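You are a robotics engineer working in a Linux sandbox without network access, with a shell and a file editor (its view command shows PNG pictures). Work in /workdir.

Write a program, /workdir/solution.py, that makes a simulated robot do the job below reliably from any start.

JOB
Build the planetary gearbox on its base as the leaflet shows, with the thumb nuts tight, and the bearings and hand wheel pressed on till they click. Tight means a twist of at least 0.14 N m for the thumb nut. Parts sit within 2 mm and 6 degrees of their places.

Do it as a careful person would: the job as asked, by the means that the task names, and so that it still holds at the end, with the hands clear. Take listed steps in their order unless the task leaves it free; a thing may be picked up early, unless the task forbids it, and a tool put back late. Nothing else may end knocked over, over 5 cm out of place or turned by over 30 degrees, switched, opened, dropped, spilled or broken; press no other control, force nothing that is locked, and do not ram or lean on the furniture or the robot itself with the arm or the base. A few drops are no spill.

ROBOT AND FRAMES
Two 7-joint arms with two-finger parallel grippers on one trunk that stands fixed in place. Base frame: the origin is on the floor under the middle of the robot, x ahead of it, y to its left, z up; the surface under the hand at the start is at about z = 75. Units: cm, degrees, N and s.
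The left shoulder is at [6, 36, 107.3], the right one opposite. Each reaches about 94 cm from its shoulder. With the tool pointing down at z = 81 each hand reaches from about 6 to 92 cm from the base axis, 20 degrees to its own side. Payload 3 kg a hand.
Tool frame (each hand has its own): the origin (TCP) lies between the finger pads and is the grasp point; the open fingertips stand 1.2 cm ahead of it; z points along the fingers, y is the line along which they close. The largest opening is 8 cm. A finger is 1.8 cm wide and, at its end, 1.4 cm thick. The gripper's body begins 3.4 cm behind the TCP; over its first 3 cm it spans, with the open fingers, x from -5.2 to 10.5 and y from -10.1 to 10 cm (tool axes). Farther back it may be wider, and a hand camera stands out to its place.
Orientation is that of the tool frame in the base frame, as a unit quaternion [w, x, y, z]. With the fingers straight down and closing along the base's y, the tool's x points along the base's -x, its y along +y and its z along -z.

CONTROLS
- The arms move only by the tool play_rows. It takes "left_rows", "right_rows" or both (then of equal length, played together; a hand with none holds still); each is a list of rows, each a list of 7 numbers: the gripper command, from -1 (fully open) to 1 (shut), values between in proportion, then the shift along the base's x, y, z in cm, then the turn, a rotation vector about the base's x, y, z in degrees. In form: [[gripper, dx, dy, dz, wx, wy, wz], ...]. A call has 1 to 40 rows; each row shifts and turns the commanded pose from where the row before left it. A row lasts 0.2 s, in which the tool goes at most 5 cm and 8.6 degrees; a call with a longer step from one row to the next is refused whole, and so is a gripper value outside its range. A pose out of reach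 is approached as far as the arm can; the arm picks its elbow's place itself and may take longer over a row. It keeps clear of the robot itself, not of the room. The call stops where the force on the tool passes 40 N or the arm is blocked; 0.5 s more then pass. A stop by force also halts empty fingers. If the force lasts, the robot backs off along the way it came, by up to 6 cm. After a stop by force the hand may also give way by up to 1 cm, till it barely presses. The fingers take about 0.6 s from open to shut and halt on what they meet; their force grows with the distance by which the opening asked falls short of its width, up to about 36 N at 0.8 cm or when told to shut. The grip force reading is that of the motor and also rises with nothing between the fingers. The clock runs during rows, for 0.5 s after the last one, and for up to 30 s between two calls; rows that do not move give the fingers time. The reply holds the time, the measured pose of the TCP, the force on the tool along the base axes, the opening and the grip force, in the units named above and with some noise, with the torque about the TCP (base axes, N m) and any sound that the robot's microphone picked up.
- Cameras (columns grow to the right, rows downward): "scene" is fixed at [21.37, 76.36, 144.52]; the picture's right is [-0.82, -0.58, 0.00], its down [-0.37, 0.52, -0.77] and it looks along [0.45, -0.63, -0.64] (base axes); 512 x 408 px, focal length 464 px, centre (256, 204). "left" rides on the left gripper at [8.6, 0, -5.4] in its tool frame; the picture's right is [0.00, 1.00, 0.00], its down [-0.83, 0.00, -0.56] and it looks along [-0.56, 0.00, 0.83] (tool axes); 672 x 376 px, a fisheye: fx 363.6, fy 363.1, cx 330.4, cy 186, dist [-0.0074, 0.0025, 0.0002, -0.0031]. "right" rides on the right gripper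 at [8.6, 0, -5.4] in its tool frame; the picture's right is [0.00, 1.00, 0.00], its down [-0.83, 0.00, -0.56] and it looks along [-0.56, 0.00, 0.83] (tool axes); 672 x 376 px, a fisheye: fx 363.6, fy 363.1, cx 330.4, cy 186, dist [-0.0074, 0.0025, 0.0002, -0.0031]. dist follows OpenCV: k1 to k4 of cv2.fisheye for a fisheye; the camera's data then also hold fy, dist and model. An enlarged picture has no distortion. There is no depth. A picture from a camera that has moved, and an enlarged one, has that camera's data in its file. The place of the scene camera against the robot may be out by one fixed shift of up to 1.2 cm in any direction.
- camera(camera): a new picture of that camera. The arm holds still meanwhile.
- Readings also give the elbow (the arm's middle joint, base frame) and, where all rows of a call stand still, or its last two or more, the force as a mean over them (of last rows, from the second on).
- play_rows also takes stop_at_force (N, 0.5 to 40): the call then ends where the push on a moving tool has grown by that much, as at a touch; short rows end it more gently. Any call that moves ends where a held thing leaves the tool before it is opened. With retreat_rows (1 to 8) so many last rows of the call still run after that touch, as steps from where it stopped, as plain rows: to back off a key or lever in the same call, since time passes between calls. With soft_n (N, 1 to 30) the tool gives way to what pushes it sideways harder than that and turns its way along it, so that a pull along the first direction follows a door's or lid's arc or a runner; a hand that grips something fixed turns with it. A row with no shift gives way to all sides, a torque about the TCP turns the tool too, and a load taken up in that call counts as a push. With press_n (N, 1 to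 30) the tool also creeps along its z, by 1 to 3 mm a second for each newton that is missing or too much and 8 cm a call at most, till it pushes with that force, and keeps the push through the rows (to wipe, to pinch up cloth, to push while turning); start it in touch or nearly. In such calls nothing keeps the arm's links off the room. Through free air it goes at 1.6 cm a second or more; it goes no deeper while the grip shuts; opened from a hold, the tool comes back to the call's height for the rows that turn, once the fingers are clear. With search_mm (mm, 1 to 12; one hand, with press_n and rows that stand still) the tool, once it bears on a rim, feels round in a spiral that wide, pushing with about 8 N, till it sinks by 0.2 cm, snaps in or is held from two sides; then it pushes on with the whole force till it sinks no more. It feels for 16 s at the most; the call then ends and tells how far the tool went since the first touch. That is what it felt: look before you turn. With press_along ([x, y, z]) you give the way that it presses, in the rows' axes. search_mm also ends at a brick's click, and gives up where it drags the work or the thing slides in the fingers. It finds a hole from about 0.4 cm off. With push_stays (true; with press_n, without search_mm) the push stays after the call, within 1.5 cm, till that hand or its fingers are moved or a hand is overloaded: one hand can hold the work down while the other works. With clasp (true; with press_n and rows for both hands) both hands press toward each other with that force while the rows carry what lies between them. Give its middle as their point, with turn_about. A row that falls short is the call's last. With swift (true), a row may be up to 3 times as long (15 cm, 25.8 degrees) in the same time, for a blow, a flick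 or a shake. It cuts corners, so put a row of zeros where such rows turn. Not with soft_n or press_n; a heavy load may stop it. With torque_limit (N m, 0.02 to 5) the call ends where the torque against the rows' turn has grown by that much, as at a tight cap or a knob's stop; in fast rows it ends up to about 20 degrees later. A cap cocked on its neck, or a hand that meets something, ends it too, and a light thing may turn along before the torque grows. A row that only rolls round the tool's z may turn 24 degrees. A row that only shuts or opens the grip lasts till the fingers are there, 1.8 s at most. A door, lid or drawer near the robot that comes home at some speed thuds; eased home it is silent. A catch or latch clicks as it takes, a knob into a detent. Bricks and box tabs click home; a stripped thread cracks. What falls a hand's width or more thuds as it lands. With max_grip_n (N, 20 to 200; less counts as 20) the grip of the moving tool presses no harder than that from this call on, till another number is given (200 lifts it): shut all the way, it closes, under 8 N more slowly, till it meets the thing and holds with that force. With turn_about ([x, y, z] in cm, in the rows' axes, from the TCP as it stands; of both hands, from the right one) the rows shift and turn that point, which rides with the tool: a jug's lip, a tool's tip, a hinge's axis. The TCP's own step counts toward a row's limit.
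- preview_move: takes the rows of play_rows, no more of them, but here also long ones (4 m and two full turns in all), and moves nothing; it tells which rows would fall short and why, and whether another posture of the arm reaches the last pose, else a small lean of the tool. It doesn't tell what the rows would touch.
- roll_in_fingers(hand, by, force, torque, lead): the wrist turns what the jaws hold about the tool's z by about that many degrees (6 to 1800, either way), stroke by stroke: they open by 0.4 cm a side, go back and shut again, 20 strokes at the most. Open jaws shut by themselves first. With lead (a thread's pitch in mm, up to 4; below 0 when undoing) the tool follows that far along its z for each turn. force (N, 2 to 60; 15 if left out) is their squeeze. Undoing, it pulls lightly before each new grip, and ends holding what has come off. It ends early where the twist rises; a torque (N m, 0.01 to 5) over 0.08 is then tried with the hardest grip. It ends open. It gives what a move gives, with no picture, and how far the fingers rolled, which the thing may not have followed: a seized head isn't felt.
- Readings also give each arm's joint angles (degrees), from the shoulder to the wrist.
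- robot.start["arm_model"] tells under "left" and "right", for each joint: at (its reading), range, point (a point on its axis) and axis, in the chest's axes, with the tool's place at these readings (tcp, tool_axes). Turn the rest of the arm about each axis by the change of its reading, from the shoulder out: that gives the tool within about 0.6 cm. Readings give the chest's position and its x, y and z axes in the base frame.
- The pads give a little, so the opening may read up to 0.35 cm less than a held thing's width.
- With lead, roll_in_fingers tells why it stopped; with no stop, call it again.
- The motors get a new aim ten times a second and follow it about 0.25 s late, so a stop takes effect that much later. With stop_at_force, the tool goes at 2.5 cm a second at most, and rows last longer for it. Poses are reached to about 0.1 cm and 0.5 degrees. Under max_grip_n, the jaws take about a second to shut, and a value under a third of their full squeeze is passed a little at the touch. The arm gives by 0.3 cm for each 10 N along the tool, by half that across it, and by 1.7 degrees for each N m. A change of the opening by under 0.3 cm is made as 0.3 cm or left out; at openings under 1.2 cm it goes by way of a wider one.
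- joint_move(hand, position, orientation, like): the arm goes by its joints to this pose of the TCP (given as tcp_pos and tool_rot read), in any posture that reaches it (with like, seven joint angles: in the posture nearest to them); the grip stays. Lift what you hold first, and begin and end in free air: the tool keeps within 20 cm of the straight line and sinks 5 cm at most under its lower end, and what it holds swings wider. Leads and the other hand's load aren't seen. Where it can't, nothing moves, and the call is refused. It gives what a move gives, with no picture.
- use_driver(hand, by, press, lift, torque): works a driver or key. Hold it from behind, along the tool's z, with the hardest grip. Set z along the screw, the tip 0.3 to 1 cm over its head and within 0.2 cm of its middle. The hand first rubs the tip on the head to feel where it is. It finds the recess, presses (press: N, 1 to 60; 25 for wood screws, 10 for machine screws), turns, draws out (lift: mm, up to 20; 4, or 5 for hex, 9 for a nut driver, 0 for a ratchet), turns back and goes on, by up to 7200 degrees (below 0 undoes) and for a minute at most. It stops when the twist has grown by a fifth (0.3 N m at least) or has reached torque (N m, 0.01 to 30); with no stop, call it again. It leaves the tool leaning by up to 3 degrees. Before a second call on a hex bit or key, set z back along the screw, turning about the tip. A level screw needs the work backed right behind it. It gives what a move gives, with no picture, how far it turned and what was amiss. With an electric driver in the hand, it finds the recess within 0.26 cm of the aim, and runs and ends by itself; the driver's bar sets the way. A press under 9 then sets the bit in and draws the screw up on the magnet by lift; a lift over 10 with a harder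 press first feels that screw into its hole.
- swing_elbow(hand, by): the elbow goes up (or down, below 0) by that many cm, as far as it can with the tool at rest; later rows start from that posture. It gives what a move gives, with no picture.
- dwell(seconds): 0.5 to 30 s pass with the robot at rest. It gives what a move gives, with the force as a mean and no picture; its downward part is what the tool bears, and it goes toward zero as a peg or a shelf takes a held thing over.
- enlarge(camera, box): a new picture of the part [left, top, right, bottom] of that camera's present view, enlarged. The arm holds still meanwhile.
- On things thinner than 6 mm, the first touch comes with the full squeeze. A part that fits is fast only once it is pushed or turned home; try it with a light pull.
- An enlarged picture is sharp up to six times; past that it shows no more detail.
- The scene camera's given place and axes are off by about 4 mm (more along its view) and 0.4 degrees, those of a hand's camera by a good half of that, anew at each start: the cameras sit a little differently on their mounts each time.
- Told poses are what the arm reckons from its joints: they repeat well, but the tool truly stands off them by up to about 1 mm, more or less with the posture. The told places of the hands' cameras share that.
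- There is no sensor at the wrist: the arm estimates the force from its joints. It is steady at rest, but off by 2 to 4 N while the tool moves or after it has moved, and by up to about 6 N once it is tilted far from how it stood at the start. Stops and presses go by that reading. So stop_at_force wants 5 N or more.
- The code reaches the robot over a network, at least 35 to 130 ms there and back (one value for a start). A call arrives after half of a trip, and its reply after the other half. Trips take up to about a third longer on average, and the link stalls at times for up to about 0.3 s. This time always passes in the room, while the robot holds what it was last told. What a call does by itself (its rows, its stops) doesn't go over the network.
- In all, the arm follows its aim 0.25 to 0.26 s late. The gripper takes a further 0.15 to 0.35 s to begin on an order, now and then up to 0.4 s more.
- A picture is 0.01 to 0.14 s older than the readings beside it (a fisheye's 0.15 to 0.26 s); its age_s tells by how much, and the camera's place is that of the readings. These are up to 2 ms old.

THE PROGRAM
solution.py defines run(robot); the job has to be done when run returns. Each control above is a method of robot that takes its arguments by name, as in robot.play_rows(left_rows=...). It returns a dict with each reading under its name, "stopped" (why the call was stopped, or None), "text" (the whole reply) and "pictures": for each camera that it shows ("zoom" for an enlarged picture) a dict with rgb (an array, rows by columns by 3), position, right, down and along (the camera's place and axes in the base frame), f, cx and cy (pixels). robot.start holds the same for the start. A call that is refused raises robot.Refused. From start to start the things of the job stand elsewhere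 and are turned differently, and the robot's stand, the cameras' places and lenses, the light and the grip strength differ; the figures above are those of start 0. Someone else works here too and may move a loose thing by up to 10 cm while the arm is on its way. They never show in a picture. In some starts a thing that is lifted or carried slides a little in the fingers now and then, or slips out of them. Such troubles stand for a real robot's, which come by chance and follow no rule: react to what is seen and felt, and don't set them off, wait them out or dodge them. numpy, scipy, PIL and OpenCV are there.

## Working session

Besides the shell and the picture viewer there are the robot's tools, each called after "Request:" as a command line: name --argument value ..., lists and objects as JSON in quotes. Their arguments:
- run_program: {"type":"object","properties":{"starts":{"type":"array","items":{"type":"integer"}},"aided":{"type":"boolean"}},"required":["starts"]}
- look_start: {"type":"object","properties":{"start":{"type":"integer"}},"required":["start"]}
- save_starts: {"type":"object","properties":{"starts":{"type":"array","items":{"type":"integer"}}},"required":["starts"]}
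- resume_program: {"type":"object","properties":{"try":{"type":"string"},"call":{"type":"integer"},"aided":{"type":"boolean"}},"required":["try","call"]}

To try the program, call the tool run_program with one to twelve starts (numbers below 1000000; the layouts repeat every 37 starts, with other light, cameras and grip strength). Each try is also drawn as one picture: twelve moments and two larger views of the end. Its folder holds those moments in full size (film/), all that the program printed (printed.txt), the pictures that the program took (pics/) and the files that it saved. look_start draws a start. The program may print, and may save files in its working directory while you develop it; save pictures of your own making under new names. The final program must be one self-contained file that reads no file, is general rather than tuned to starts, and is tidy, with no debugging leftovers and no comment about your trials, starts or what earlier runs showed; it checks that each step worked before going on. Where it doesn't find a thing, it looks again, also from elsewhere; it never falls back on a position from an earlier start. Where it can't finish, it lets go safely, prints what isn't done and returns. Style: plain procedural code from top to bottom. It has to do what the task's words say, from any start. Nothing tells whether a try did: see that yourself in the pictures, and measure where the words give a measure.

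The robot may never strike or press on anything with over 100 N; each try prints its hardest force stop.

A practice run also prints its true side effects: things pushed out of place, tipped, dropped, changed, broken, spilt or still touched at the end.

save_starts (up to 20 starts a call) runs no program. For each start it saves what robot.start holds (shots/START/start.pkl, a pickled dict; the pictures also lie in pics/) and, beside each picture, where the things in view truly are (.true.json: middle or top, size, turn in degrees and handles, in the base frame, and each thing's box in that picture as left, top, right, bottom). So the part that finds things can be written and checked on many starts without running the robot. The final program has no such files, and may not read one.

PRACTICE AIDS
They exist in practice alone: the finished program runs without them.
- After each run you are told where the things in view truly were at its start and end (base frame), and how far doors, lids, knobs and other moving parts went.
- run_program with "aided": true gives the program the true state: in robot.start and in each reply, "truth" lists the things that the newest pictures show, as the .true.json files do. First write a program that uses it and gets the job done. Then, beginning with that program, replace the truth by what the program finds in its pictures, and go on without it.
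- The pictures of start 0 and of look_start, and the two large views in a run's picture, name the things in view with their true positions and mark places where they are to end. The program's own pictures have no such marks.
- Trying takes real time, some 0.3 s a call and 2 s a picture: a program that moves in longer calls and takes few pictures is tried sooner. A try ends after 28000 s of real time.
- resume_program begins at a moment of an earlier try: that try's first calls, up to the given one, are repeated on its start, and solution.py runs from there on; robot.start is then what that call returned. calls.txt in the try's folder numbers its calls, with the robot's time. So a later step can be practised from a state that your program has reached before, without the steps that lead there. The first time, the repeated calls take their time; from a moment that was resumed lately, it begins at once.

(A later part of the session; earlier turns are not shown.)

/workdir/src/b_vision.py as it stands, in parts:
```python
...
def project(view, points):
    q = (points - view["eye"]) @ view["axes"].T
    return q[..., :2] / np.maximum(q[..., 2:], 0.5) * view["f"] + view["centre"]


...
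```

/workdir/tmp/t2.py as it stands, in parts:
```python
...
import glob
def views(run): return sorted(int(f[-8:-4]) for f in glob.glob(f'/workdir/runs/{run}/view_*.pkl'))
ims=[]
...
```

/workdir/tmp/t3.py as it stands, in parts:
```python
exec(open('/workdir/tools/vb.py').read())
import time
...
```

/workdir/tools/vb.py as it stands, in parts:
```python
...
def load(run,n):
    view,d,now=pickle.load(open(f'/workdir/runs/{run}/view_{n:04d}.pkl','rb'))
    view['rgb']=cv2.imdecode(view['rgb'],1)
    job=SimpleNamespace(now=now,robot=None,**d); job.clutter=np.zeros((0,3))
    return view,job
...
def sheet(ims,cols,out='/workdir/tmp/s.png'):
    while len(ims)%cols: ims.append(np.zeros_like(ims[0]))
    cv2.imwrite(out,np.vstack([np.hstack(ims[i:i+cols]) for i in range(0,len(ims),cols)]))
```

Request:
run_program --starts '[74,77,79,80,83,87,89,93]'

```text
start 74: the program ran to its end; ended at 2849 s after 1354 calls; force stops 0; side effects: none; picture: runs/029_start74/film.png
truly, at the start (base frame, cm): gearbox base middle [81.6, 14.0, 79.4], turned -20.0 degrees; output carrier middle [74.4, 32.2, 76.9], turned -97.0 degrees; upper carrier middle [74.4, -2.4, 76.4], turned 73.0 degrees; planet gear middle [65.3, 39.2, 76.0], turned -97.0 degrees; planet gear middle [64.8, 34.8, 76.0], turned -80.0 degrees; planet gear middle [64.3, 30.3, 76.0], turned -63.0 degrees; ring gear middle [75.4, 42.6, 76.0], turned -97.0 degrees; planet gear middle [66.0, 2.0, 76.0], turned -90.0 degrees; planet gear middle [66.0, -2.5, 76.0], turned -73.0 degrees; planet gear middle [66.0, -7.0, 76.0], turned -56.0 degrees; ring gear middle [75.7, -11.5, 76.0], turned -90.0 degrees; sun gear middle [65.8, 43.7, 76.5], turned -97.0 degrees; input gear middle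 [66.0, -11.5, 77.5], turned -90.0 degrees; spacer ring middle [76.6, 53.1, 76.0], turned -97.0 degrees; gearbox cover middle [75.7, -22.0, 75.9], turned -90.0 degrees; large bearing middle [66.4, 48.2, 75.8], turned -97.0 degrees
truly, at the end (base frame, cm): gearbox base middle [78.3, 15.4, 79.4], turned -18.0 degrees; output carrier middle [78.2, 15.4, 78.0], turned -131.0 degrees; upper carrier middle [78.2, 15.4, 80.7], turned 128.0 degrees; planet gear middle [76.7, 14.9, 78.9], turned -62.0 degrees; planet gear middle [78.6, 17.0, 78.9], turned 96.0 degrees; planet gear middle [79.5, 14.4, 78.9], turned 22.0 degrees; ring gear middle [64.9, 0.9, 77.0], turned -97.0 degrees; planet gear middle [65.9, 2.0, 76.0], turned -89.0 degrees; planet gear middle [66.1, -2.7, 76.0], turned -71.0 degrees; planet gear middle [66.0, -7.0, 76.0], turned -56.0 degrees; ring gear middle [78.5, 16.0, 79.0], turned -18.0 degrees; sun gear middle [78.2, 15.4, 79.4], turned -141.0 degrees; input gear middle [66.0, -11.5, 77.5], turned -90.0 degrees; spacer ring middle [78.5, 16.0, 80.1], turned -18.0 degrees; gearbox cover middle [75.7, -22.0, 75.9], turned -90.0 degrees; large bearing middle [78.3, 15.4, 76.9], turned -119.0 degrees
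Setback: INJECTED drop of bearing on planet at [64.4 32.  75.4]
Setback: the bearing does not sit at its place
Setback: INJECTED drop of ring gear on planet at [64.2  0.5 75.4]
Setback: the ring gear does not sit at its place
Setback: the ring gear did not go in
Setback: INJECTED drop of upper carrier on spacer ring at [78.8 50.4 75.4]
Setback: the upper carrier does not sit at its place
Setback: the upper carrier does not lie as the grip needs it
Setback: the upper carrier does not lie as the grip needs it
Setback: INJECTED drop of spacer ring on planet at [63.6 -2.4 75.4]
Setback: the spacer ring does not sit at its place
Setback: the planet is not where it was
Setback: the planet is not where it was
Setback: the planet is not where it was
Setback: the planet is not where it was
Setback: the planet is not where it was
Setback: the planet is not where it was
Setback: the planet is not where it was
Setback: the planet is not where it was
Setback: the planet is not where it was
Setback: the planet is not where it was
Not fitted: planet, planet, planet, ring gear, input gear, cover, bearing, thumb nut, thumb nut, thumb nut, hand wheel

start 77: the program ran to its end; ended at 1738 s after 906 calls; force stops 0; side effects: none; picture: runs/029_start77/film.png
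truly, at the start (base frame, cm): gearbox base middle [72.3, 11.5, 79.4], turned 171.0 degrees; output carrier middle [69.9, 26.3, 76.9], turned -93.0 degrees; upper carrier middle [69.6, -5.2, 76.4], turned 148.0 degrees; planet gear middle [60.4, 32.8, 76.0], turned -93.0 degrees; planet gear middle [60.2, 28.3, 76.0], turned -76.0 degrees; planet gear middle [59.9, 23.8, 76.0], turned -59.0 degrees; ring gear middle [70.3, 36.8, 76.0], turned -93.0 degrees; planet gear middle [61.0, -3.0, 76.0], turned -90.0 degrees; planet gear middle [61.0, -7.5, 76.0], turned -73.0 degrees; planet gear middle [62.9, -15.7, 76.0], turned -96.0 degrees; ring gear middle [70.7, -16.5, 76.0], turned -90.0 degrees; sun gear middle [60.7, 37.3, 76.5], turned -93.0 degrees; input gear middle [61.5, -19.2, 77.5], turned 83.0 degrees; spacer ring middle [70.9, 47.3, 76.0], turned -93.0 degrees; gearbox cover middle [72.7, -27.6, 75.9], turned -89.0 degrees; large bearing middle [60.9, 41.8, 75.8], turned -93.0 degrees
truly, at the end (base frame, cm): gearbox base middle [72.3, 11.5, 79.4], turned 171.0 degrees; output carrier middle [72.3, 11.6, 78.0], turned 176.0 degrees; upper carrier middle [72.2, 11.7, 80.7], turned -164.0 degrees; planet gear middle [72.2, 9.9, 78.9], turned 171.0 degrees; planet gear middle [73.8, 12.3, 78.9], turned -27.0 degrees; planet gear middle [71.0, 12.5, 78.9], turned -27.0 degrees; ring gear middle [72.2, 10.9, 79.0], turned 171.0 degrees; planet gear middle [72.7, 10.1, 81.3], turned -116.0 degrees; planet gear middle [73.3, 12.8, 81.3], turned -24.0 degrees; planet gear middle [70.7, 12.1, 81.2], turned -44.0 degrees; ring gear middle [72.6, 10.9, 81.7], turned -169.0 degrees; sun gear middle [72.3, 11.6, 79.5], turned -162.0 degrees; input gear middle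 [61.4, -19.4, 77.5], turned 84.0 degrees; spacer ring middle [73.0, 11.8, 80.1], turned -68.0 degrees; gearbox cover middle [72.7, -27.7, 75.9], turned -89.0 degrees; large bearing middle [72.3, 11.5, 76.9], turned -172.0 degrees
Setback: INJECTED drop of output carrier on planet at [62.3 -1.6 75.4]
Setback: the output carrier does not sit at its place
Setback: the output carrier is not where it was
Setback: the output carrier is not where it was
Setback: the output carrier does not lie as the grip needs it
Setback: the ring gear slipped out of the fingers
Setback: the ring gear does not sit at its place
Setback: no ring gear is to be had
Setback: the ring gear does not sit at its place
Setback: no ring gear is to be had
Setback: the ring gear does not sit at its place
Setback: no ring gear is to be had
Setback: the ring gear does not sit at its place
Setback: no ring gear is to be had
Setback: the ring gear does not sit at its place
Not fitted: ring gear, input gear, cover, bearing, thumb nut, thumb nut, thumb nut, hand wheel

start 79: the program ran to its end; ended at 1078 s after 449 calls; force stops 0; side effects: none; picture: runs/029_start79/film.png
truly, at the start (base frame, cm): gearbox base middle [75.6, 4.5, 79.4], turned 84.0 degrees; output carrier middle [77.4, 19.9, 76.9], turned -89.0 degrees; upper carrier middle [75.8, -11.0, 76.4], turned -90.0 degrees; planet gear middle [67.5, 25.7, 76.0], turned -89.0 degrees; planet gear middle [67.6, 21.2, 76.0], turned -72.0 degrees; planet gear middle [67.7, 16.7, 76.0], turned -55.0 degrees; ring gear middle [77.2, 30.4, 76.0], turned -89.0 degrees; planet gear middle [66.0, -8.0, 76.0], turned -90.0 degrees; planet gear middle [67.2, -16.3, 76.0], turned 100.0 degrees; planet gear middle [77.5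, -39.3, 75.6], turned -175.0 degrees; ring gear middle [76.9, -19.6, 76.0], turned 176.0 degrees; sun gear middle [67.5, 30.2, 76.5], turned -89.0 degrees; input gear middle [66.0, -21.5, 77.5], turned -90.0 degrees; spacer ring middle [77.1, 40.9, 76.0], turned -89.0 degrees; gearbox cover middle [75.7, -32.0, 75.9], turned -90.0 degrees; large bearing middle [67.5, 34.8, 75.8], turned -89.0 degrees
truly, at the end (base frame, cm): gearbox base middle [74.3, 4.8, 79.4], turned 84.0 degrees; output carrier middle [77.9, 44.5, 76.9], turned -65.0 degrees; upper carrier middle [75.8, -11.0, 76.4], turned -90.0 degrees; planet gear middle [67.5, 25.7, 76.0], turned -89.0 degrees; planet gear middle [67.6, 21.2, 76.0], turned -72.0 degrees; planet gear middle [67.7, 16.7, 76.0], turned -55.0 degrees; ring gear middle [77.1, 30.4, 76.0], turned -89.0 degrees; planet gear middle [66.0, -8.0, 76.0], turned -90.0 degrees; planet gear middle [67.2, -16.3, 76.0], turned 100.0 degrees; planet gear middle [77.5, -39.3, 75.6], turned -175.0 degrees; ring gear middle [76.9, -19.6, 76.0], turned 176.0 degrees; sun gear middle [67.5, 30.2, 76.5], turned -89.0 degrees; input gear middle [66.0, -21.5, 77.5], turned -90.0 degrees; spacer ring middle [77.1, 40.4, 76.0], turned -90.0 degrees; gearbox cover middle [75.7, -32.0, 75.9], turned -90.0 degrees; large bearing middle [79.7, 28.0, 76.5], turned -93.0 degrees
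Setback: INJECTED drop of bearing on ring gear at [79.1 27.7 75.4]
Setback: the bearing does not sit at its place
Setback: INJECTED drop of output carrier on spacer ring at [76.3 44.8 75.4]
Setback: the output carrier does not sit at its place
Setback: no output carrier is to be had
Setback: the output carrier does not sit at its place
Setback: no output carrier is to be had
Setback: the output carrier does not sit at its place
Setback: no output carrier is to be had
Setback: the output carrier does not sit at its place
Setback: no output carrier is to be had
Setback: the output carrier does not sit at its place
Not fitted: output carrier, planet, planet, planet, ring gear, sun gear, upper carrier, spacer ring, planet, planet, planet, ring gear, input gear, cover, bearing, thumb nut, thumb nut, thumb nut, hand wheel

start 80: the program ran to its end; ended at 2612 s after 1309 calls; force stops 0; side effects: none; picture: runs/029_start80/film.png
truly, at the start (base frame, cm): gearbox base middle [80.5, 5.0, 79.4], turned 1.0 degrees; output carrier middle [86.2, 19.5, 76.9], turned -91.0 degrees; upper carrier middle [85.8, -11.0, 76.4], turned -90.0 degrees; planet gear middle [76.5, 25.6, 76.0], turned -91.0 degrees; planet gear middle [76.4, 21.1, 76.0], turned -74.0 degrees; planet gear middle [76.4, 16.6, 76.0], turned -57.0 degrees; ring gear middle [86.2, 30.0, 76.0], turned -91.0 degrees; planet gear middle [76.0, -8.0, 76.0], turned -90.0 degrees; planet gear middle [79.6, -24.3, 76.0], turned -26.0 degrees; planet gear middle [78.7, -19.6, 76.0], turned 7.0 degrees; ring gear middle [85.7, -21.5, 76.0], turned -90.0 degrees; sun gear middle [76.6, 30.1, 76.5], turned -91.0 degrees; input gear middle [81.7, -40.1, 77.1], turned -32.0 degrees; spacer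 ring middle [86.4, 40.5, 76.0], turned -91.0 degrees; gearbox cover middle [85.7, -32.0, 75.9], turned -90.0 degrees; large bearing middle [76.7, 34.6, 75.8], turned -91.0 degrees
truly, at the end (base frame, cm): gearbox base middle [74.6, 4.9, 79.4], turned -2.0 degrees; output carrier middle [74.7, 4.9, 78.0], turned -2.0 degrees; upper carrier middle [74.8, 4.9, 80.6], turned 111.0 degrees; planet gear middle [74.7, 6.5, 78.9], turned 171.0 degrees; planet gear middle [75.0, 6.5, 81.2], turned -140.0 degrees; planet gear middle [76.1, 4.0, 78.9], turned -40.0 degrees; ring gear middle [82.4, 41.0, 79.0], turned -81.0 degrees; planet gear middle [73.2, 4.1, 78.9], turned 167.0 degrees; planet gear middle [76.1, 3.9, 81.2], turned -58.0 degrees; planet gear middle [73.3, 4.4, 81.2], turned 23.0 degrees; ring gear middle [75.2, 4.5, 79.0], turned -122.0 degrees; sun gear middle [74.8, 4.9, 79.4], turned -69.0 degrees; input gear middle [81.7, -40.1, 77.1], turned -32.0 degrees; spacer ring middle [74.7, 5.6, 80.1], turned -2.0 degrees; gearbox cover middle [85.6, -32.3, 75.9], turned -89.0 degrees; large bearing middle [74.6, 4.9, 76.9], turned -24.0 degrees
Setback: INJECTED drop of bearing on planet at [77.6 24.6 75.4]
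Setback: the bearing does not sit at its place
Setback: INJECTED drop of output carrier on planet at [76.4 19.2 75.4]
Setback: the output carrier does not sit at its place
Setback: the planet did not go in
Setback: there is no room for the fingers on the gearbox
Setback: INJECTED drop of ring gear on spacer ring at [82.6 43.6 75.4]
Setback: the ring gear does not sit at its place
Setback: INJECTED drop of spacer ring on planet at [76.5 18.9 75.4]
Setback: the spacer ring does not sit at its place
Setback: the spacer ring does not lie as the grip needs it
Setback: the spacer ring does not lie as the grip needs it
Setback: no planet is to be had
Setback: the planet does not sit at its place
Setback: no ring gear is to be had
Setback: the ring gear does not sit at its place
Setback: no ring gear is to be had
Setback: the ring gear does not sit at its place
Setback: no ring gear is to be had
Setback: the ring gear does not sit at its place
Setback: no ring gear is to be had
Setback: the ring gear does not sit at its place
Setback: no ring gear is to be had
Setback: the ring gear does not sit at its place
Not fitted: ring gear, input gear, cover, bearing, thumb nut, thumb nut, thumb nut, hand wheel

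start 83: the program ran to its end; ended at 3478 s after 1476 calls; force stops 0; side effects: none; picture: runs/029_start83/film.png
truly, at the start (base frame, cm): gearbox base middle [74.3, 0.0, 79.4], turned 83.0 degrees; output carrier middle [70.2, 15.9, 76.9], turned -96.0 degrees; upper carrier middle [70.8, -16.0, 76.4], turned -90.0 degrees; planet gear middle [61.1, 22.9, 76.0], turned -96.0 degrees; planet gear middle [60.7, 18.4, 76.0], turned -79.0 degrees; planet gear middle [60.2, 13.9, 76.0], turned -62.0 degrees; ring gear middle [71.2, 26.3, 76.0], turned -96.0 degrees; planet gear middle [61.0, -13.0, 76.0], turned -90.0 degrees; planet gear middle [63.9, -20.5, 76.0], turned -39.0 degrees; planet gear middle [71.1, -45.9, 75.6], turned 79.0 degrees; ring gear middle [70.7, -26.5, 76.0], turned -90.0 degrees; sun gear middle [61.6, 27.3, 76.5], turned -96.0 degrees; input gear middle [63.0, -26.5, 77.5], turned -120.0 degrees; spacer ring middle [72.3, 36.8, 76.0], turned -96.0 degrees; gearbox cover middle [70.7, -37.0, 75.9], turned -90.0 degrees; large bearing middle [62.1, 31.8, 75.8], turned -96.0 degrees
truly, at the end (base frame, cm): gearbox base middle [73.5, -0.3, 79.4], turned 85.0 degrees; output carrier middle [73.5, -0.3, 78.0], turned -31.0 degrees; upper carrier middle [73.5, -0.3, 80.6], turned -180.0 degrees; planet gear middle [74.9, 0.5, 81.2], turned -56.0 degrees; planet gear middle [74.4, 1.1, 78.9], turned 4.0 degrees; planet gear middle [73.6, -1.9, 81.2], turned -21.0 degrees; ring gear middle [73.9, 0.3, 79.0], turned -35.0 degrees; planet gear middle [74.3, -1.7, 78.9], turned 128.0 degrees; planet gear middle [63.9, -20.5, 76.0], turned -38.0 degrees; planet gear middle [71.9, -0.2, 78.9], turned 126.0 degrees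; ring gear middle [78.9, -12.5, 76.1], turned -90.0 degrees; sun gear middle [73.5, -0.3, 79.4], turned -89.0 degrees; input gear middle [63.0, -26.5, 77.5], turned -120.0 degrees; spacer ring middle [73.9, -0.9, 80.1], turned -155.0 degrees; gearbox cover middle [70.7, -37.0, 75.9], turned -90.0 degrees; large bearing middle [73.5, -0.3, 76.9], turned -141.0 degrees
Setback: INJECTED drop of bearing on planet at [ 62.3 -20.7  75.4]
Setback: the bearing does not sit at its place
Setback: the bearing does not lie as the grip needs it
Setback: the bearing does not lie as the grip needs it
Setback: INJECTED drop of output carrier plate at [66.8  0.3 75. ]
Setback: the output carrier does not sit at its place
Setback: the output carrier is not where it was
Setback: the output carrier does not lie as the grip needs it
Setback: the planet is not where it was
Setback: INJECTED drop of ring gear rim at [ 78.8 -12.5  75. ]
Setback: the ring gear does not sit at its place
Setback: the ring gear does not lie as the grip needs it
Setback: the ring gear does not lie as the grip needs it
Setback: INJECTED drop of upper carrier plate at [66.8  0.4 74.9]
Setback: the upper carrier does not sit at its place
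Setback: INJECTED drop of spacer ring on planet at [64.8 14.3 75.4]
Setback: the spacer ring does not sit at its place
Setback: the spacer ring does not lie as the grip needs it
Setback: the spacer ring does not lie as the grip needs it
Setback: the planet is not where it was
Setback: the planet is not where it was
Setback: no planet is to be had
Setback: the planet does not sit at its place
Setback: no planet is to be had
Setback: the planet does not sit at its place
Setback: no planet is to be had
Setback: the planet does not sit at its place
Setback: no planet is to be had
Setback: the planet does not sit at its place
Setback: no planet is to be had
Not fitted: planet, ring gear, input gear, cover, bearing, thumb nut, thumb nut, thumb nut, hand wheel

start 87: the program ran to its end; ended at 2775 s after 1732 calls; force stops 1, the hardest at 40 N; side effects: none; picture: runs/029_start87/film.png
truly, at the start (base frame, cm): gearbox base middle [76.9, 10.6, 79.4], turned -23.0 degrees; output carrier middle [78.1, 26.4, 76.9], turned -91.0 degrees; upper carrier middle [78.7, -5.6, 76.4], turned -135.0 degrees; planet gear middle [68.4, 32.5, 76.0], turned -91.0 degrees; planet gear middle [68.4, 28.0, 76.0], turned -74.0 degrees; planet gear middle [68.3, 23.5, 76.0], turned -57.0 degrees; ring gear middle [78.1, 36.9, 76.0], turned -91.0 degrees; planet gear middle [71.0, -3.0, 76.0], turned -90.0 degrees; planet gear middle [71.0, -7.5, 76.0], turned -73.0 degrees; planet gear middle [71.0, -12.0, 76.0], turned -56.0 degrees; ring gear middle [80.7, -16.5, 76.0], turned -90.0 degrees; sun gear middle [68.5, 37.0, 76.5], turned -91.0 degrees; input gear middle [71.3, -36.4, 77.1], turned 124.0 degrees; spacer ring middle [78.3, 47.4, 76.0], turned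 -91.0 degrees; gearbox cover middle [80.7, -27.0, 75.9], turned -90.0 degrees; large bearing middle [68.5, 41.6, 75.8], turned -91.0 degrees
truly, at the end (base frame, cm): gearbox base middle [77.9, 12.7, 79.4], turned -31.0 degrees; output carrier middle [77.9, 12.7, 78.0], turned -24.0 degrees; upper carrier middle [77.9, 12.8, 80.6], turned -161.0 degrees; planet gear middle [78.8, 11.4, 78.9], turned -154.0 degrees; planet gear middle [78.6, 14.2, 78.9], turned 8.0 degrees; planet gear middle [76.3, 12.5, 78.9], turned 10.0 degrees; ring gear middle [78.2, 12.1, 79.0], turned -150.0 degrees; planet gear middle [78.5, 11.2, 81.2], turned -89.0 degrees; planet gear middle [79.0, 14.0, 81.2], turned -125.0 degrees; planet gear middle [76.4, 13.1, 81.2], turned 12.0 degrees; ring gear middle [78.3, 13.2, 81.3], turned -31.0 degrees; sun gear middle [77.9, 12.8, 79.4], turned -158.0 degrees; input gear middle [77.9, 12.7, 82.7], turned 113.0 degrees; spacer ring middle [78.2, 12.1, 80.1], turned -151.0 degrees; gearbox cover middle [78.2, 13.2, 82.4], turned -31.0 degrees; large bearing middle [77.9, 12.7, 76.9], turned -131.0 degrees
Setback: INJECTED drop of ring gear on spacer ring at [82.1 47.6 75.4]
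Setback: the ring gear does not sit at its place
Setback: INJECTED drop of cover on bearing at [ 71.2 -33.2  75.4]
Setback: the cover does not sit at its place
Setback: the fingers met something beside the cover
Setback: the fingers met something beside the cover
Setback: INJECTED drop of bearing plate at [71.7  6.  75. ]
Setback: the bearing does not sit at its place
Setback: the thumb nut is not where it was
Setback: the fingers did not close on the thumb nut
The gearbox is built.

start 89: the program ran to its end; ended at 1009 s after 408 calls; force stops 0; side effects: none; picture: runs/029_start89/film.png
truly, at the start (base frame, cm): gearbox base middle [77.5, 21.0, 79.4], turned -86.0 degrees; output carrier middle [75.3, 35.8, 76.9], turned -89.0 degrees; upper carrier middle [77.3, 3.1, 76.4], turned -111.0 degrees; planet gear middle [65.4, 41.7, 76.0], turned -89.0 degrees; planet gear middle [65.5, 37.2, 76.0], turned -72.0 degrees; planet gear middle [65.5, 32.7, 76.0], turned -55.0 degrees; ring gear middle [75.0, 46.3, 76.0], turned -89.0 degrees; planet gear middle [66.2, 7.1, 76.0], turned -89.0 degrees; planet gear middle [66.3, 2.6, 76.0], turned -72.0 degrees; planet gear middle [67.9, -1.5, 76.0], turned 130.0 degrees; ring gear middle [76.1, -6.2, 76.0], turned -89.0 degrees; sun gear middle [65.4, 46.2, 76.5], turned -89.0 degrees; input gear middle [66.8, -26.1, 77.1], turned -90.0 degrees; spacer ring middle [75.0, 56.8, 76.0], turned -89.0 degrees; gearbox cover middle [76.3, -16.7, 75.9], turned -89.0 degrees; large bearing middle [65.3, 50.7, 75.8], turned -89.0 degrees
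truly, at the end (base frame, cm): gearbox base middle [77.5, 21.0, 79.4], turned -86.0 degrees; output carrier middle [75.9, -2.1, 77.1], turned -147.0 degrees; upper carrier middle [77.3, 3.1, 76.4], turned -111.0 degrees; planet gear middle [65.4, 41.7, 76.0], turned -90.0 degrees; planet gear middle [65.4, 37.2, 76.0], turned -73.0 degrees; planet gear middle [65.5, 32.7, 76.0], turned -56.0 degrees; ring gear middle [75.0, 46.3, 76.0], turned -90.0 degrees; planet gear middle [66.2, 7.1, 76.0], turned -89.0 degrees; planet gear middle [66.3, 2.6, 76.0], turned -72.0 degrees; planet gear middle [67.9, -1.5, 76.0], turned 130.0 degrees; ring gear middle [76.5, -6.6, 76.0], turned -93.0 degrees; sun gear middle [65.4, 46.2, 76.5], turned -90.0 degrees; input gear middle [66.8, -26.1, 77.1], turned -90.0 degrees; spacer ring middle [74.8, 55.2, 76.0], turned -89.0 degrees; gearbox cover middle [76.3, -16.7, 75.9], turned -89.0 degrees; large bearing middle [77.5, 21.0, 76.9], turned 146.0 degrees
Setback: INJECTED drop of bearing on spacer ring at [74.4 60.5 75.4]
Setback: the bearing does not sit at its place
Setback: INJECTED drop of output carrier on planet at [67.7  1.3 75.4]
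Setback: the output carrier does not sit at its place
Setback: no output carrier is to be had
Setback: the output carrier does not sit at its place
Setback: no output carrier is to be had
Setback: the output carrier does not sit at its place
Setback: no output carrier is to be had
Setback: the output carrier does not sit at its place
Setback: no output carrier is to be had
Setback: the output carrier does not sit at its place
Not fitted: output carrier, planet, planet, planet, ring gear, sun gear, upper carrier, spacer ring, planet, planet, planet, ring gear, input gear, cover, bearing, thumb nut, thumb nut, thumb nut, hand wheel

start 93: the program ran to its end; ended at 3046 s after 1583 calls; force stops 0; side effects: none; picture: runs/029_start93/film.png
truly, at the start (base frame, cm): gearbox base middle [76.9, 13.9, 79.4], turned -77.0 degrees; output carrier middle [81.4, 29.5, 76.9], turned -91.0 degrees; upper carrier middle [77.4, -1.7, 76.4], turned -81.0 degrees; planet gear middle [71.7, 35.6, 76.0], turned -91.0 degrees; planet gear middle [71.6, 31.1, 76.0], turned -74.0 degrees; planet gear middle [71.6, 26.6, 76.0], turned -57.0 degrees; ring gear middle [81.4, 40.0, 76.0], turned -91.0 degrees; planet gear middle [71.0, 2.0, 76.0], turned -90.0 degrees; planet gear middle [88.1, -16.4, 75.6], turned -5.0 degrees; planet gear middle [82.3, -18.5, 76.0], turned 14.0 degrees; ring gear middle [80.7, -11.5, 76.0], turned -90.0 degrees; sun gear middle [71.7, 40.1, 76.5], turned -91.0 degrees; input gear middle [71.0, -11.5, 77.5], turned -90.0 degrees; spacer ring middle [81.5, 50.5, 76.0], turned -91.0 degrees; gearbox cover middle [74.5, -23.1, 75.9], turned -8.0 degrees; large bearing middle [71.8, 44.6, 75.8], turned -91.0 degrees
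truly, at the end (base frame, cm): gearbox base middle [76.7, 13.9, 79.4], turned -81.0 degrees; output carrier middle [76.7, 13.9, 78.0], turned 166.0 degrees; upper carrier middle [76.8, 13.9, 79.5], turned 149.0 degrees; planet gear middle [76.3, 12.4, 78.9], turned 152.0 degrees; planet gear middle [78.3, 14.4, 78.9], turned -87.0 degrees; planet gear middle [75.6, 15.1, 78.9], turned -43.0 degrees; ring gear middle [76.5, 13.3, 79.0], turned 159.0 degrees; planet gear middle [75.3, 13.3, 81.2], turned 103.0 degrees; planet gear middle [77.0, 15.5, 81.2], turned -98.0 degrees; planet gear middle [78.1, 13.0, 81.2], turned 18.0 degrees; ring gear middle [77.4, 14.0, 81.3], turned -81.0 degrees; sun gear middle [76.8, 13.9, 79.4], turned -122.0 degrees; input gear middle [76.9, 13.9, 82.7], turned -53.0 degrees; spacer ring middle [77.4, 14.0, 80.1], turned -81.0 degrees; gearbox cover middle [77.4, 14.0, 82.4], turned -81.0 degrees; large bearing middle [76.7, 13.9, 76.9], turned -165.0 degrees
Setback: INJECTED drop of bearing plate at [75.5 20.1 75. ]
Setback: the bearing does not sit at its place
Setback: INJECTED drop of output carrier on planet at [72.3  3.3 75.4]
Setback: the output carrier does not sit at its place
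Setback: the output carrier does not lie as the grip needs it
Setback: the output carrier does not lie as the grip needs it
Setback: INJECTED drop of upper carrier plate at [78.4 21.1 75. ]
Setback: the upper carrier does not sit at its place
Setback: the upper carrier does not lie as the grip needs it
Setback: the upper carrier does not lie as the grip needs it
Setback: INJECTED drop of spacer ring on planet at [72.2  0.4 75.4]
Setback: the spacer ring does not sit at its place
Setback: the spacer ring does not lie as the grip needs it
Setback: the spacer ring does not lie as the grip needs it
Setback: the planet is not where it was
Setback: there is no room for the fingers on the gearbox
Setback: INJECTED drop of ring gear on cover at [ 77.5 -26.9  75.4]
Setback: the ring gear does not sit at its place
Setback: INJECTED drop of cover on bearing at [ 68.9 -18.1  75.4]
Setback: the cover does not sit at its place
Setback: INJECTED drop of bearing plate at [77.8  7.4 74.9]
Setback: the bearing does not sit at its place
Setback: no bearing is to be had
Setback: the bearing does not sit at its place
Setback: no bearing is to be had
Setback: the bearing does not sit at its place
Setback: the bearing is not where it was
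Setback: no bearing is to be had
Setback: the bearing does not sit at its place
Setback: the bearing is not where it was
Not fitted: bearing, thumb nut, thumb nut, thumb nut, hand wheel
```

```bash
cd /workdir && cat > tmp/v1.py <<'EOF'
exec(open('/workdir/tools/vb.py').read())
cases=[('029_start74',(64.9,0.9,77)),('029_start77',(72.6,10.9,81.7)),('029_start79',(77.9,44.5,76.9)),('029_start80',(82.4,41,79)),('029_start83',(63.9,-20.5,76)),('029_start89',(75.9,-2.1,77.1)),('029_start93',(77.8,7.4,76)),('029_start83',(78.9,-12.5,76.1))]
ims=[]
for run,p in cases:
    ns=sorted(int(f[-8:-4]) for f in glob.glob(f'/workdir/runs/{run}/view_*.pkl'))[-14:]
    best=None
    for n in ns:
        v,j=load(run,n); px=project(v,np.array(p,float)); sc=v['f']/np.linalg.norm(v['eye']-p)
        if sc<30:
            d=np.linalg.norm(px-[336,300])
            if best is None or d<best[0]: best=(d,n,v,px,sc)
    d,n,v,px,sc=best
    im=cv2.getRectSubPix((255*(v['rgb'][:,:,::-1]/255)**0.75).astype(np.uint8),(int(14*sc),int(14*sc)),tuple(map(float,px)))
    im=cv2.resize(im,(300,300)); cv2.putText(im,f'{run[-2:]} {n} {sc:.0f}px/cm',(4,14),0,0.45,(0,255,255),1); ims.append(im)
sheet(ims,4)
EOF
python3 tmp/v1.py; grep -n -A3 "no planet is to be had" runs/029_start83/log.txt | head -5; grep -n "^stock" -A1 runs/029_start83/log.txt | tail -4 | cut -c1-420; grep -n -B6 "ring gear slipped" runs/029_start77/log.txt | cut -c1-220
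```

```text
437:Setback: no planet is to be had
438-=== call 1280 BACKOFF t 2856.5 real 4913 cpu 1455
439-=== call 1282 STEP 11 planet t 2888.9 real 4932 cpu 1455
440-=== call 1282 STEP 11 planet t 2888.9 real 4932 cpu 1455
--
516:stock False front 54.75 ['tray [ 66.75 -26.5   75.  ] yaw 0.0 tilt [0. 0.] s 0.00', 'tray [67.5  26.75 75.  ] yaw -6.0 tilt [ 0. -0.] s 0.00'] base [73.51 -0.32 74.97] yaw 174.7 tilt [0. 0.] s 0.87
517-    cov 70.0,-37.0,75.4 0.93; han 63.6,-40.0,75.4 0.91; thu 62.6,36.4,75.4 0.84; thu 63.0,40.9,75.4 0.77; inp 62.9,-26.6,75.4 0.70; thu 78.0,-27.3,75.0 0.51; rin 78.9,-12.7,75.0 0.32; bea 62.6,-21.0,75.4 0.28
518:stock False front 54.75 ['tray [ 66.75 -26.5   75.  ] yaw 0.0 tilt [0. 0.] s 0.00', 'tray [67.25 26.75 75.  ] yaw -6.0 tilt [ 0. -0.] s 0.00'] base [73.51 -0.32 74.97] yaw 174.7 tilt [0. 0.] s 0.87
519-    cov 70.0,-37.0,75.4 0.93; han 63.6,-40.0,75.4 0.91; thu 62.6,36.4,75.4 0.84; thu 63.0,40.9,75.4 0.77; inp 62.9,-26.6,75.4 0.70; thu 78.1,-27.3,75.0 0.52; rin 78.5,-12.5,75.0 0.40; bea 62.6,-21.0,75.4 0.28
263-  located ring gear [ 69.83 -16.66  75.38] yaw 0.5 tilt [-0.  0.] s 0.92 [-0.17 -0.25 -0.02] 0 dbg_0679
264-  located ring gear [ 69.81 -16.71  75.35] yaw 0.4 tilt [-0. -0.] s 0.88 [-0.02 -0.04 -0.03] -0 dbg_0684
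265-  held ring gear [ 69.82 -16.65  78.3 ] yaw 0.6 tilt [-0.1 -0. ] s 0.79 moved [-0.    0.06 -0.03] [-0.1 -0.  -0.2] w 5.85 dbg_0690 
266-  grip turn=60 offset=0.5 height=0.26 lean=10 cost=0.24 take_yaw=-59.52 put_yaw=-38.85 rooms=[0.44, 0.38]
267-    [692] >> stopped in row 11 (left hand): the held thing left the tool; the commanded pose is now the measured one | 
268-    [692] play: p [71.77 11.86 87.35] err [-0.01 -0.    0.03] F [1.2, -1.8, -0.1] M [0.3, 0.12, -0.13] w 1.44 t 1142.0
269:Setback: the ring gear slipped out of the fingers
```

View /workdir/tmp/s.png

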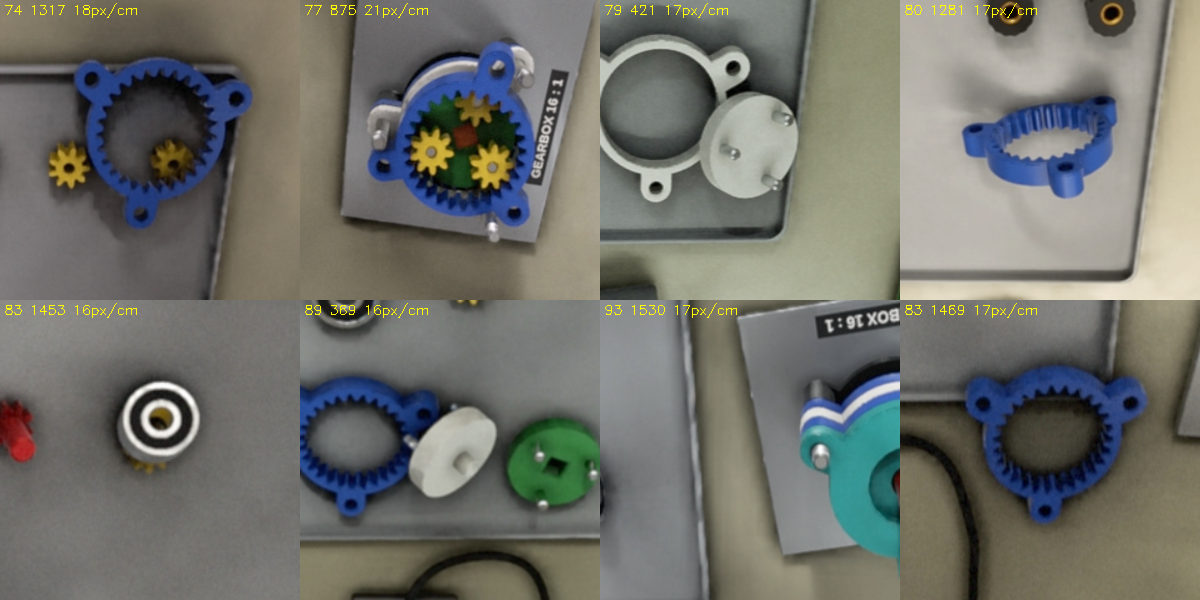

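```bash
cd /workdir && f(){ grep -n -m1 -B$3 "$2" runs/029_start$1/log.txt | sed -E 's/  +/ /g; s/the commanded pose.*//' | cut -c1-200; echo; }; f 80 "planet did not go in" 14; f 80 "no room for the fingers" 5; f 93 "no room for the fingers" 5;  f 87 "met something beside the cover" 6; f 87 "did not close on the thumb" 6; grep -n -A3 "no planet is to be had" runs/029_start80/log.txt | head -3 | cut -c1-200;  grep -n -B4 -m1 "no planet is to be had" runs/029_start80/log.txt | cut -c1-330
```

```text
119- grip turn=10 offset=0.08 height=0.65 lean=7 cost=0.25 take_yaw=44.76 put_yaw=-32.5 rooms=[0.07, 0.39]
120- base base [74.58 4.93 74.95] yaw 87.6 tilt [0. 0.] s 0.86 [0.04 0. 0.01] dbg_0371 
121- out r 0.034 a 10.4 h 1.436 yaw 5.0 t 0.0 s 0.89
122- held planet [75.96 4.08 85.07] yaw -42.4 tilt [ 0.5 -0.1] s 0.90 moved [-0.01 -0.16 0.09] [0.3 0.2 0. ] w 1.73 dbg_0372 
123- base base [74.55 4.93 74.94] yaw 87.6 tilt [0. 0.] s 0.88 [-0.02 -0. -0.01] dbg_0376 
124- held planet [76.02 4.28 80.08] yaw -42.4 tilt [ 0.7 -0.4] s 0.87 moved [ 0. 0. -0.01] [-0. -0. -0.] w 1.73 dbg_0377 
125- approach [0.026 0.014 1.321] F [-1. -0.7 0.7]
126- held planet [76.01 4.21 78.81] yaw -42.4 tilt [ 1.2 -0. ] s 0.91 moved [ 0. 0.04 -0.01] [-0. 0. 0.1] w 1.73 dbg_0385 
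127- [387] wiggled: p [75.68 4.54 80.63] err [-0.03 -0.09 0.32] F [-1.0, -0.7, 6.8] M [0.2, 0.46, -0.03] w 1.73 t 803.9
128- held planet [75.94 4.08 78.79] yaw -42.3 tilt [ 1.2 -0.1] s 0.90 moved [-0.02 -0.03 0.04] [-0.1 -0. -0.1] w 1.73 dbg_0389 
129- [391] wiggled: p [75.67 4.55 80.65] err [-0.05 -0.12 0.33] F [-3.1, -0.6, 7.3] M [0.08, 0.05, 0.13] w 1.73 t 811.5
130- held planet [75.94 4.1 78.84] yaw -42.1 tilt [ 0.9 -0.1] s 0.92 moved [-0. 0.01 -0.03] [ 0.1 -0.1 -0.1] w 1.73 dbg_0393 
131- [395] wiggled: p [75.66 4.53 80.65] err [-0.06 -0.13 0.31] F [-4.5, -0.1, 6.8] M [0.03, 0.24, 0.01] w 1.73 t 819.1
132- held planet [75.9 4.07 78.81] yaw -42.4 tilt [ 1. -0.1] s 0.91 moved [ 0.03 -0. 0.02] [-0. 0. -0.] w 1.73 dbg_0397 
133:Setback: the planet did not go in

134-=== call 397 BACKOFF t 820.3 real 1784 cpu 393
135-=== call 400 STEP 2 planet t 825.1 real 1790 cpu 393
136- base base [74.58 4.96 74.93] yaw 87.6 tilt [0. 0.] s 0.86 [ 0.03 0.03 -0.01] dbg_0403 
137- out r 0.043 a 26.9 h 1.442 yaw 0.6 t 0.0 s 0.90
138- held planet [76.05 4.39 84.64] yaw -42.2 tilt [ 0.7 -1. ] s 0.93 moved [-0.02 0.02 -0.01] [-0. -0. 0.] w 1.73 dbg_0404 
139:Setback: there is no room for the fingers on the gearbox

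386- held planet [70.72 1.94 78.38] yaw 24.3 tilt [ 0.2 -0.2] s 0.92 moved [ 0.03 0. -0.04] [0.1 0.3 0.1] w 1.74 dbg_0991 
387- grip turn=30 offset=0.3 height=0.3 lean=0 cost=0.02 take_yaw=-65.61 put_yaw=45.57 rooms=[0.58, 0.3]
388- base base [76.81 13.89 74.97] yaw 9.4 tilt [0. 0.1] s 0.81 [ 0.02 0.04 -0.11] dbg_0995 
389- sun r 0.113 a 77.2 h 3.338 yaw -140.1 t 0.0 s 0.73 | upp r 0.115 a -38.2 h 4.601 yaw -48.2 t 0.0 s 0.64 | pla r 1.709 a -42.3 h 5.618 yaw 8.6 t 0.0 s 0.93 | pla r 1.511 a 71.9 h 5.614 yaw 9.1 t 0
390- held planet [75.48 12.95 85.1 ] yaw 124.2 tilt [0.1 0.1] s 0.79 moved [ 0.01 -0.09 0.03] [-0.1 0.1 0.3] w 1.74 dbg_0996 
391:Setback: there is no room for the fingers on the gearbox

329-=== call 840 STEP 14 cover t 1435.2 real 2771 cpu 490
330-pick right cover [ 71.84 -34.33 75. ] yaw 108.9 tilt [-0. -0.] s 0.44 -> [74.8 -8.2 75.4] turn=60 offset=0.3 height=0.08 lean=0 cost=0.02 take_yaw=48.86 put_yaw=20.0 rooms=[0.02, 0.48]
331- located cover [ 71.44 -34.09 75.72] yaw -5.2 tilt [ 1.7 -13.2] s 0.92 [-0.39 0.24 0.72] -114 dbg_0843
332- located cover [ 71.46 -34.12 75.73] yaw -5.2 tilt [ 2. -12.6] s 0.91 [ 0.02 -0.03 0.02] 0 dbg_0848
333- [850] >> stopped in row 9 (right hand): the force on the tool changed by as much as was asked; 
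334- [850] play: p [ 71.45 -33.82 77.3 ] err [0.12 0.02 0.37] F [-0.8, 1.7, 0.9] M [-0.09, -0.21, 0.01] w 6.91 t 1471.3
335:Setback: the fingers met something beside the cover

515- [G 32 Fz 8.4 z 84.88] 40:0.12 40:0.07 40:0.05 40:0.07 40:0.24 40:0.13 [Fz 7.5 z 84.81 w 2.04]
516- [G 32 Fz 7.5 z 84.90] 40:0.30 [Fz 8.8 z 84.88 w 2.04]
517- 6:0.12 6:0.10 6:0.10 6:0.16 6:0.09 [G 32 Fz 8.5 z 84.91] 10:0.44 5:0.43 5:0.36 5:0.35 5:0.42 [Fz 11.1 z 84.86 w 2.04]
518- twist 0.29
519- 6:0.09 6:0.01 6:0.12 6:0.10 6:0.12 [G 31 Fz 11.1 z 84.93] 10:0.31 5:0.06 5:0.05 5:0.12 5:0.22 [Fz 11.5 z 84.89 w 1.44]
520- twist 0.06
521:Setback: the fingers did not close on the thumb nut

369:Setback: no planet is to be had
370-=== call 1006 BACKOFF t 1898.1 real 3451 cpu 754
371-=== call 1009 STEP 11 planet t 1902.2 real 3453 cpu 754
365-  base base [74.61  4.74 75.05] yaw 87.5 tilt [0.1 0. ] s 0.81 [-0.02  0.    0.01] dbg_1006 
366-      sun r 0.092 a 126.5 h 3.339 yaw -156.9 t 0.0 s 0.81 | upp r 0.168 a -66.9 h 4.645 yaw 113.8 t 0.0 s 0.78 | pla r 1.437 a 114.2 h 5.632 yaw 15.3 t 0.0 s 0.92 | pla r 1.729 a -122.0 h 5.636 yaw 14.2 t 0.2 s 0.96
367-  SEAT planet r 1.708 a -122.0 h 5.660 yaw 14.3 tilt 0.1 s 0.96 high 0.05
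368-=== call 1006 STEP 11 planet t 1898.1 real 3451 cpu 754
369:Setback: no planet is to be had
```

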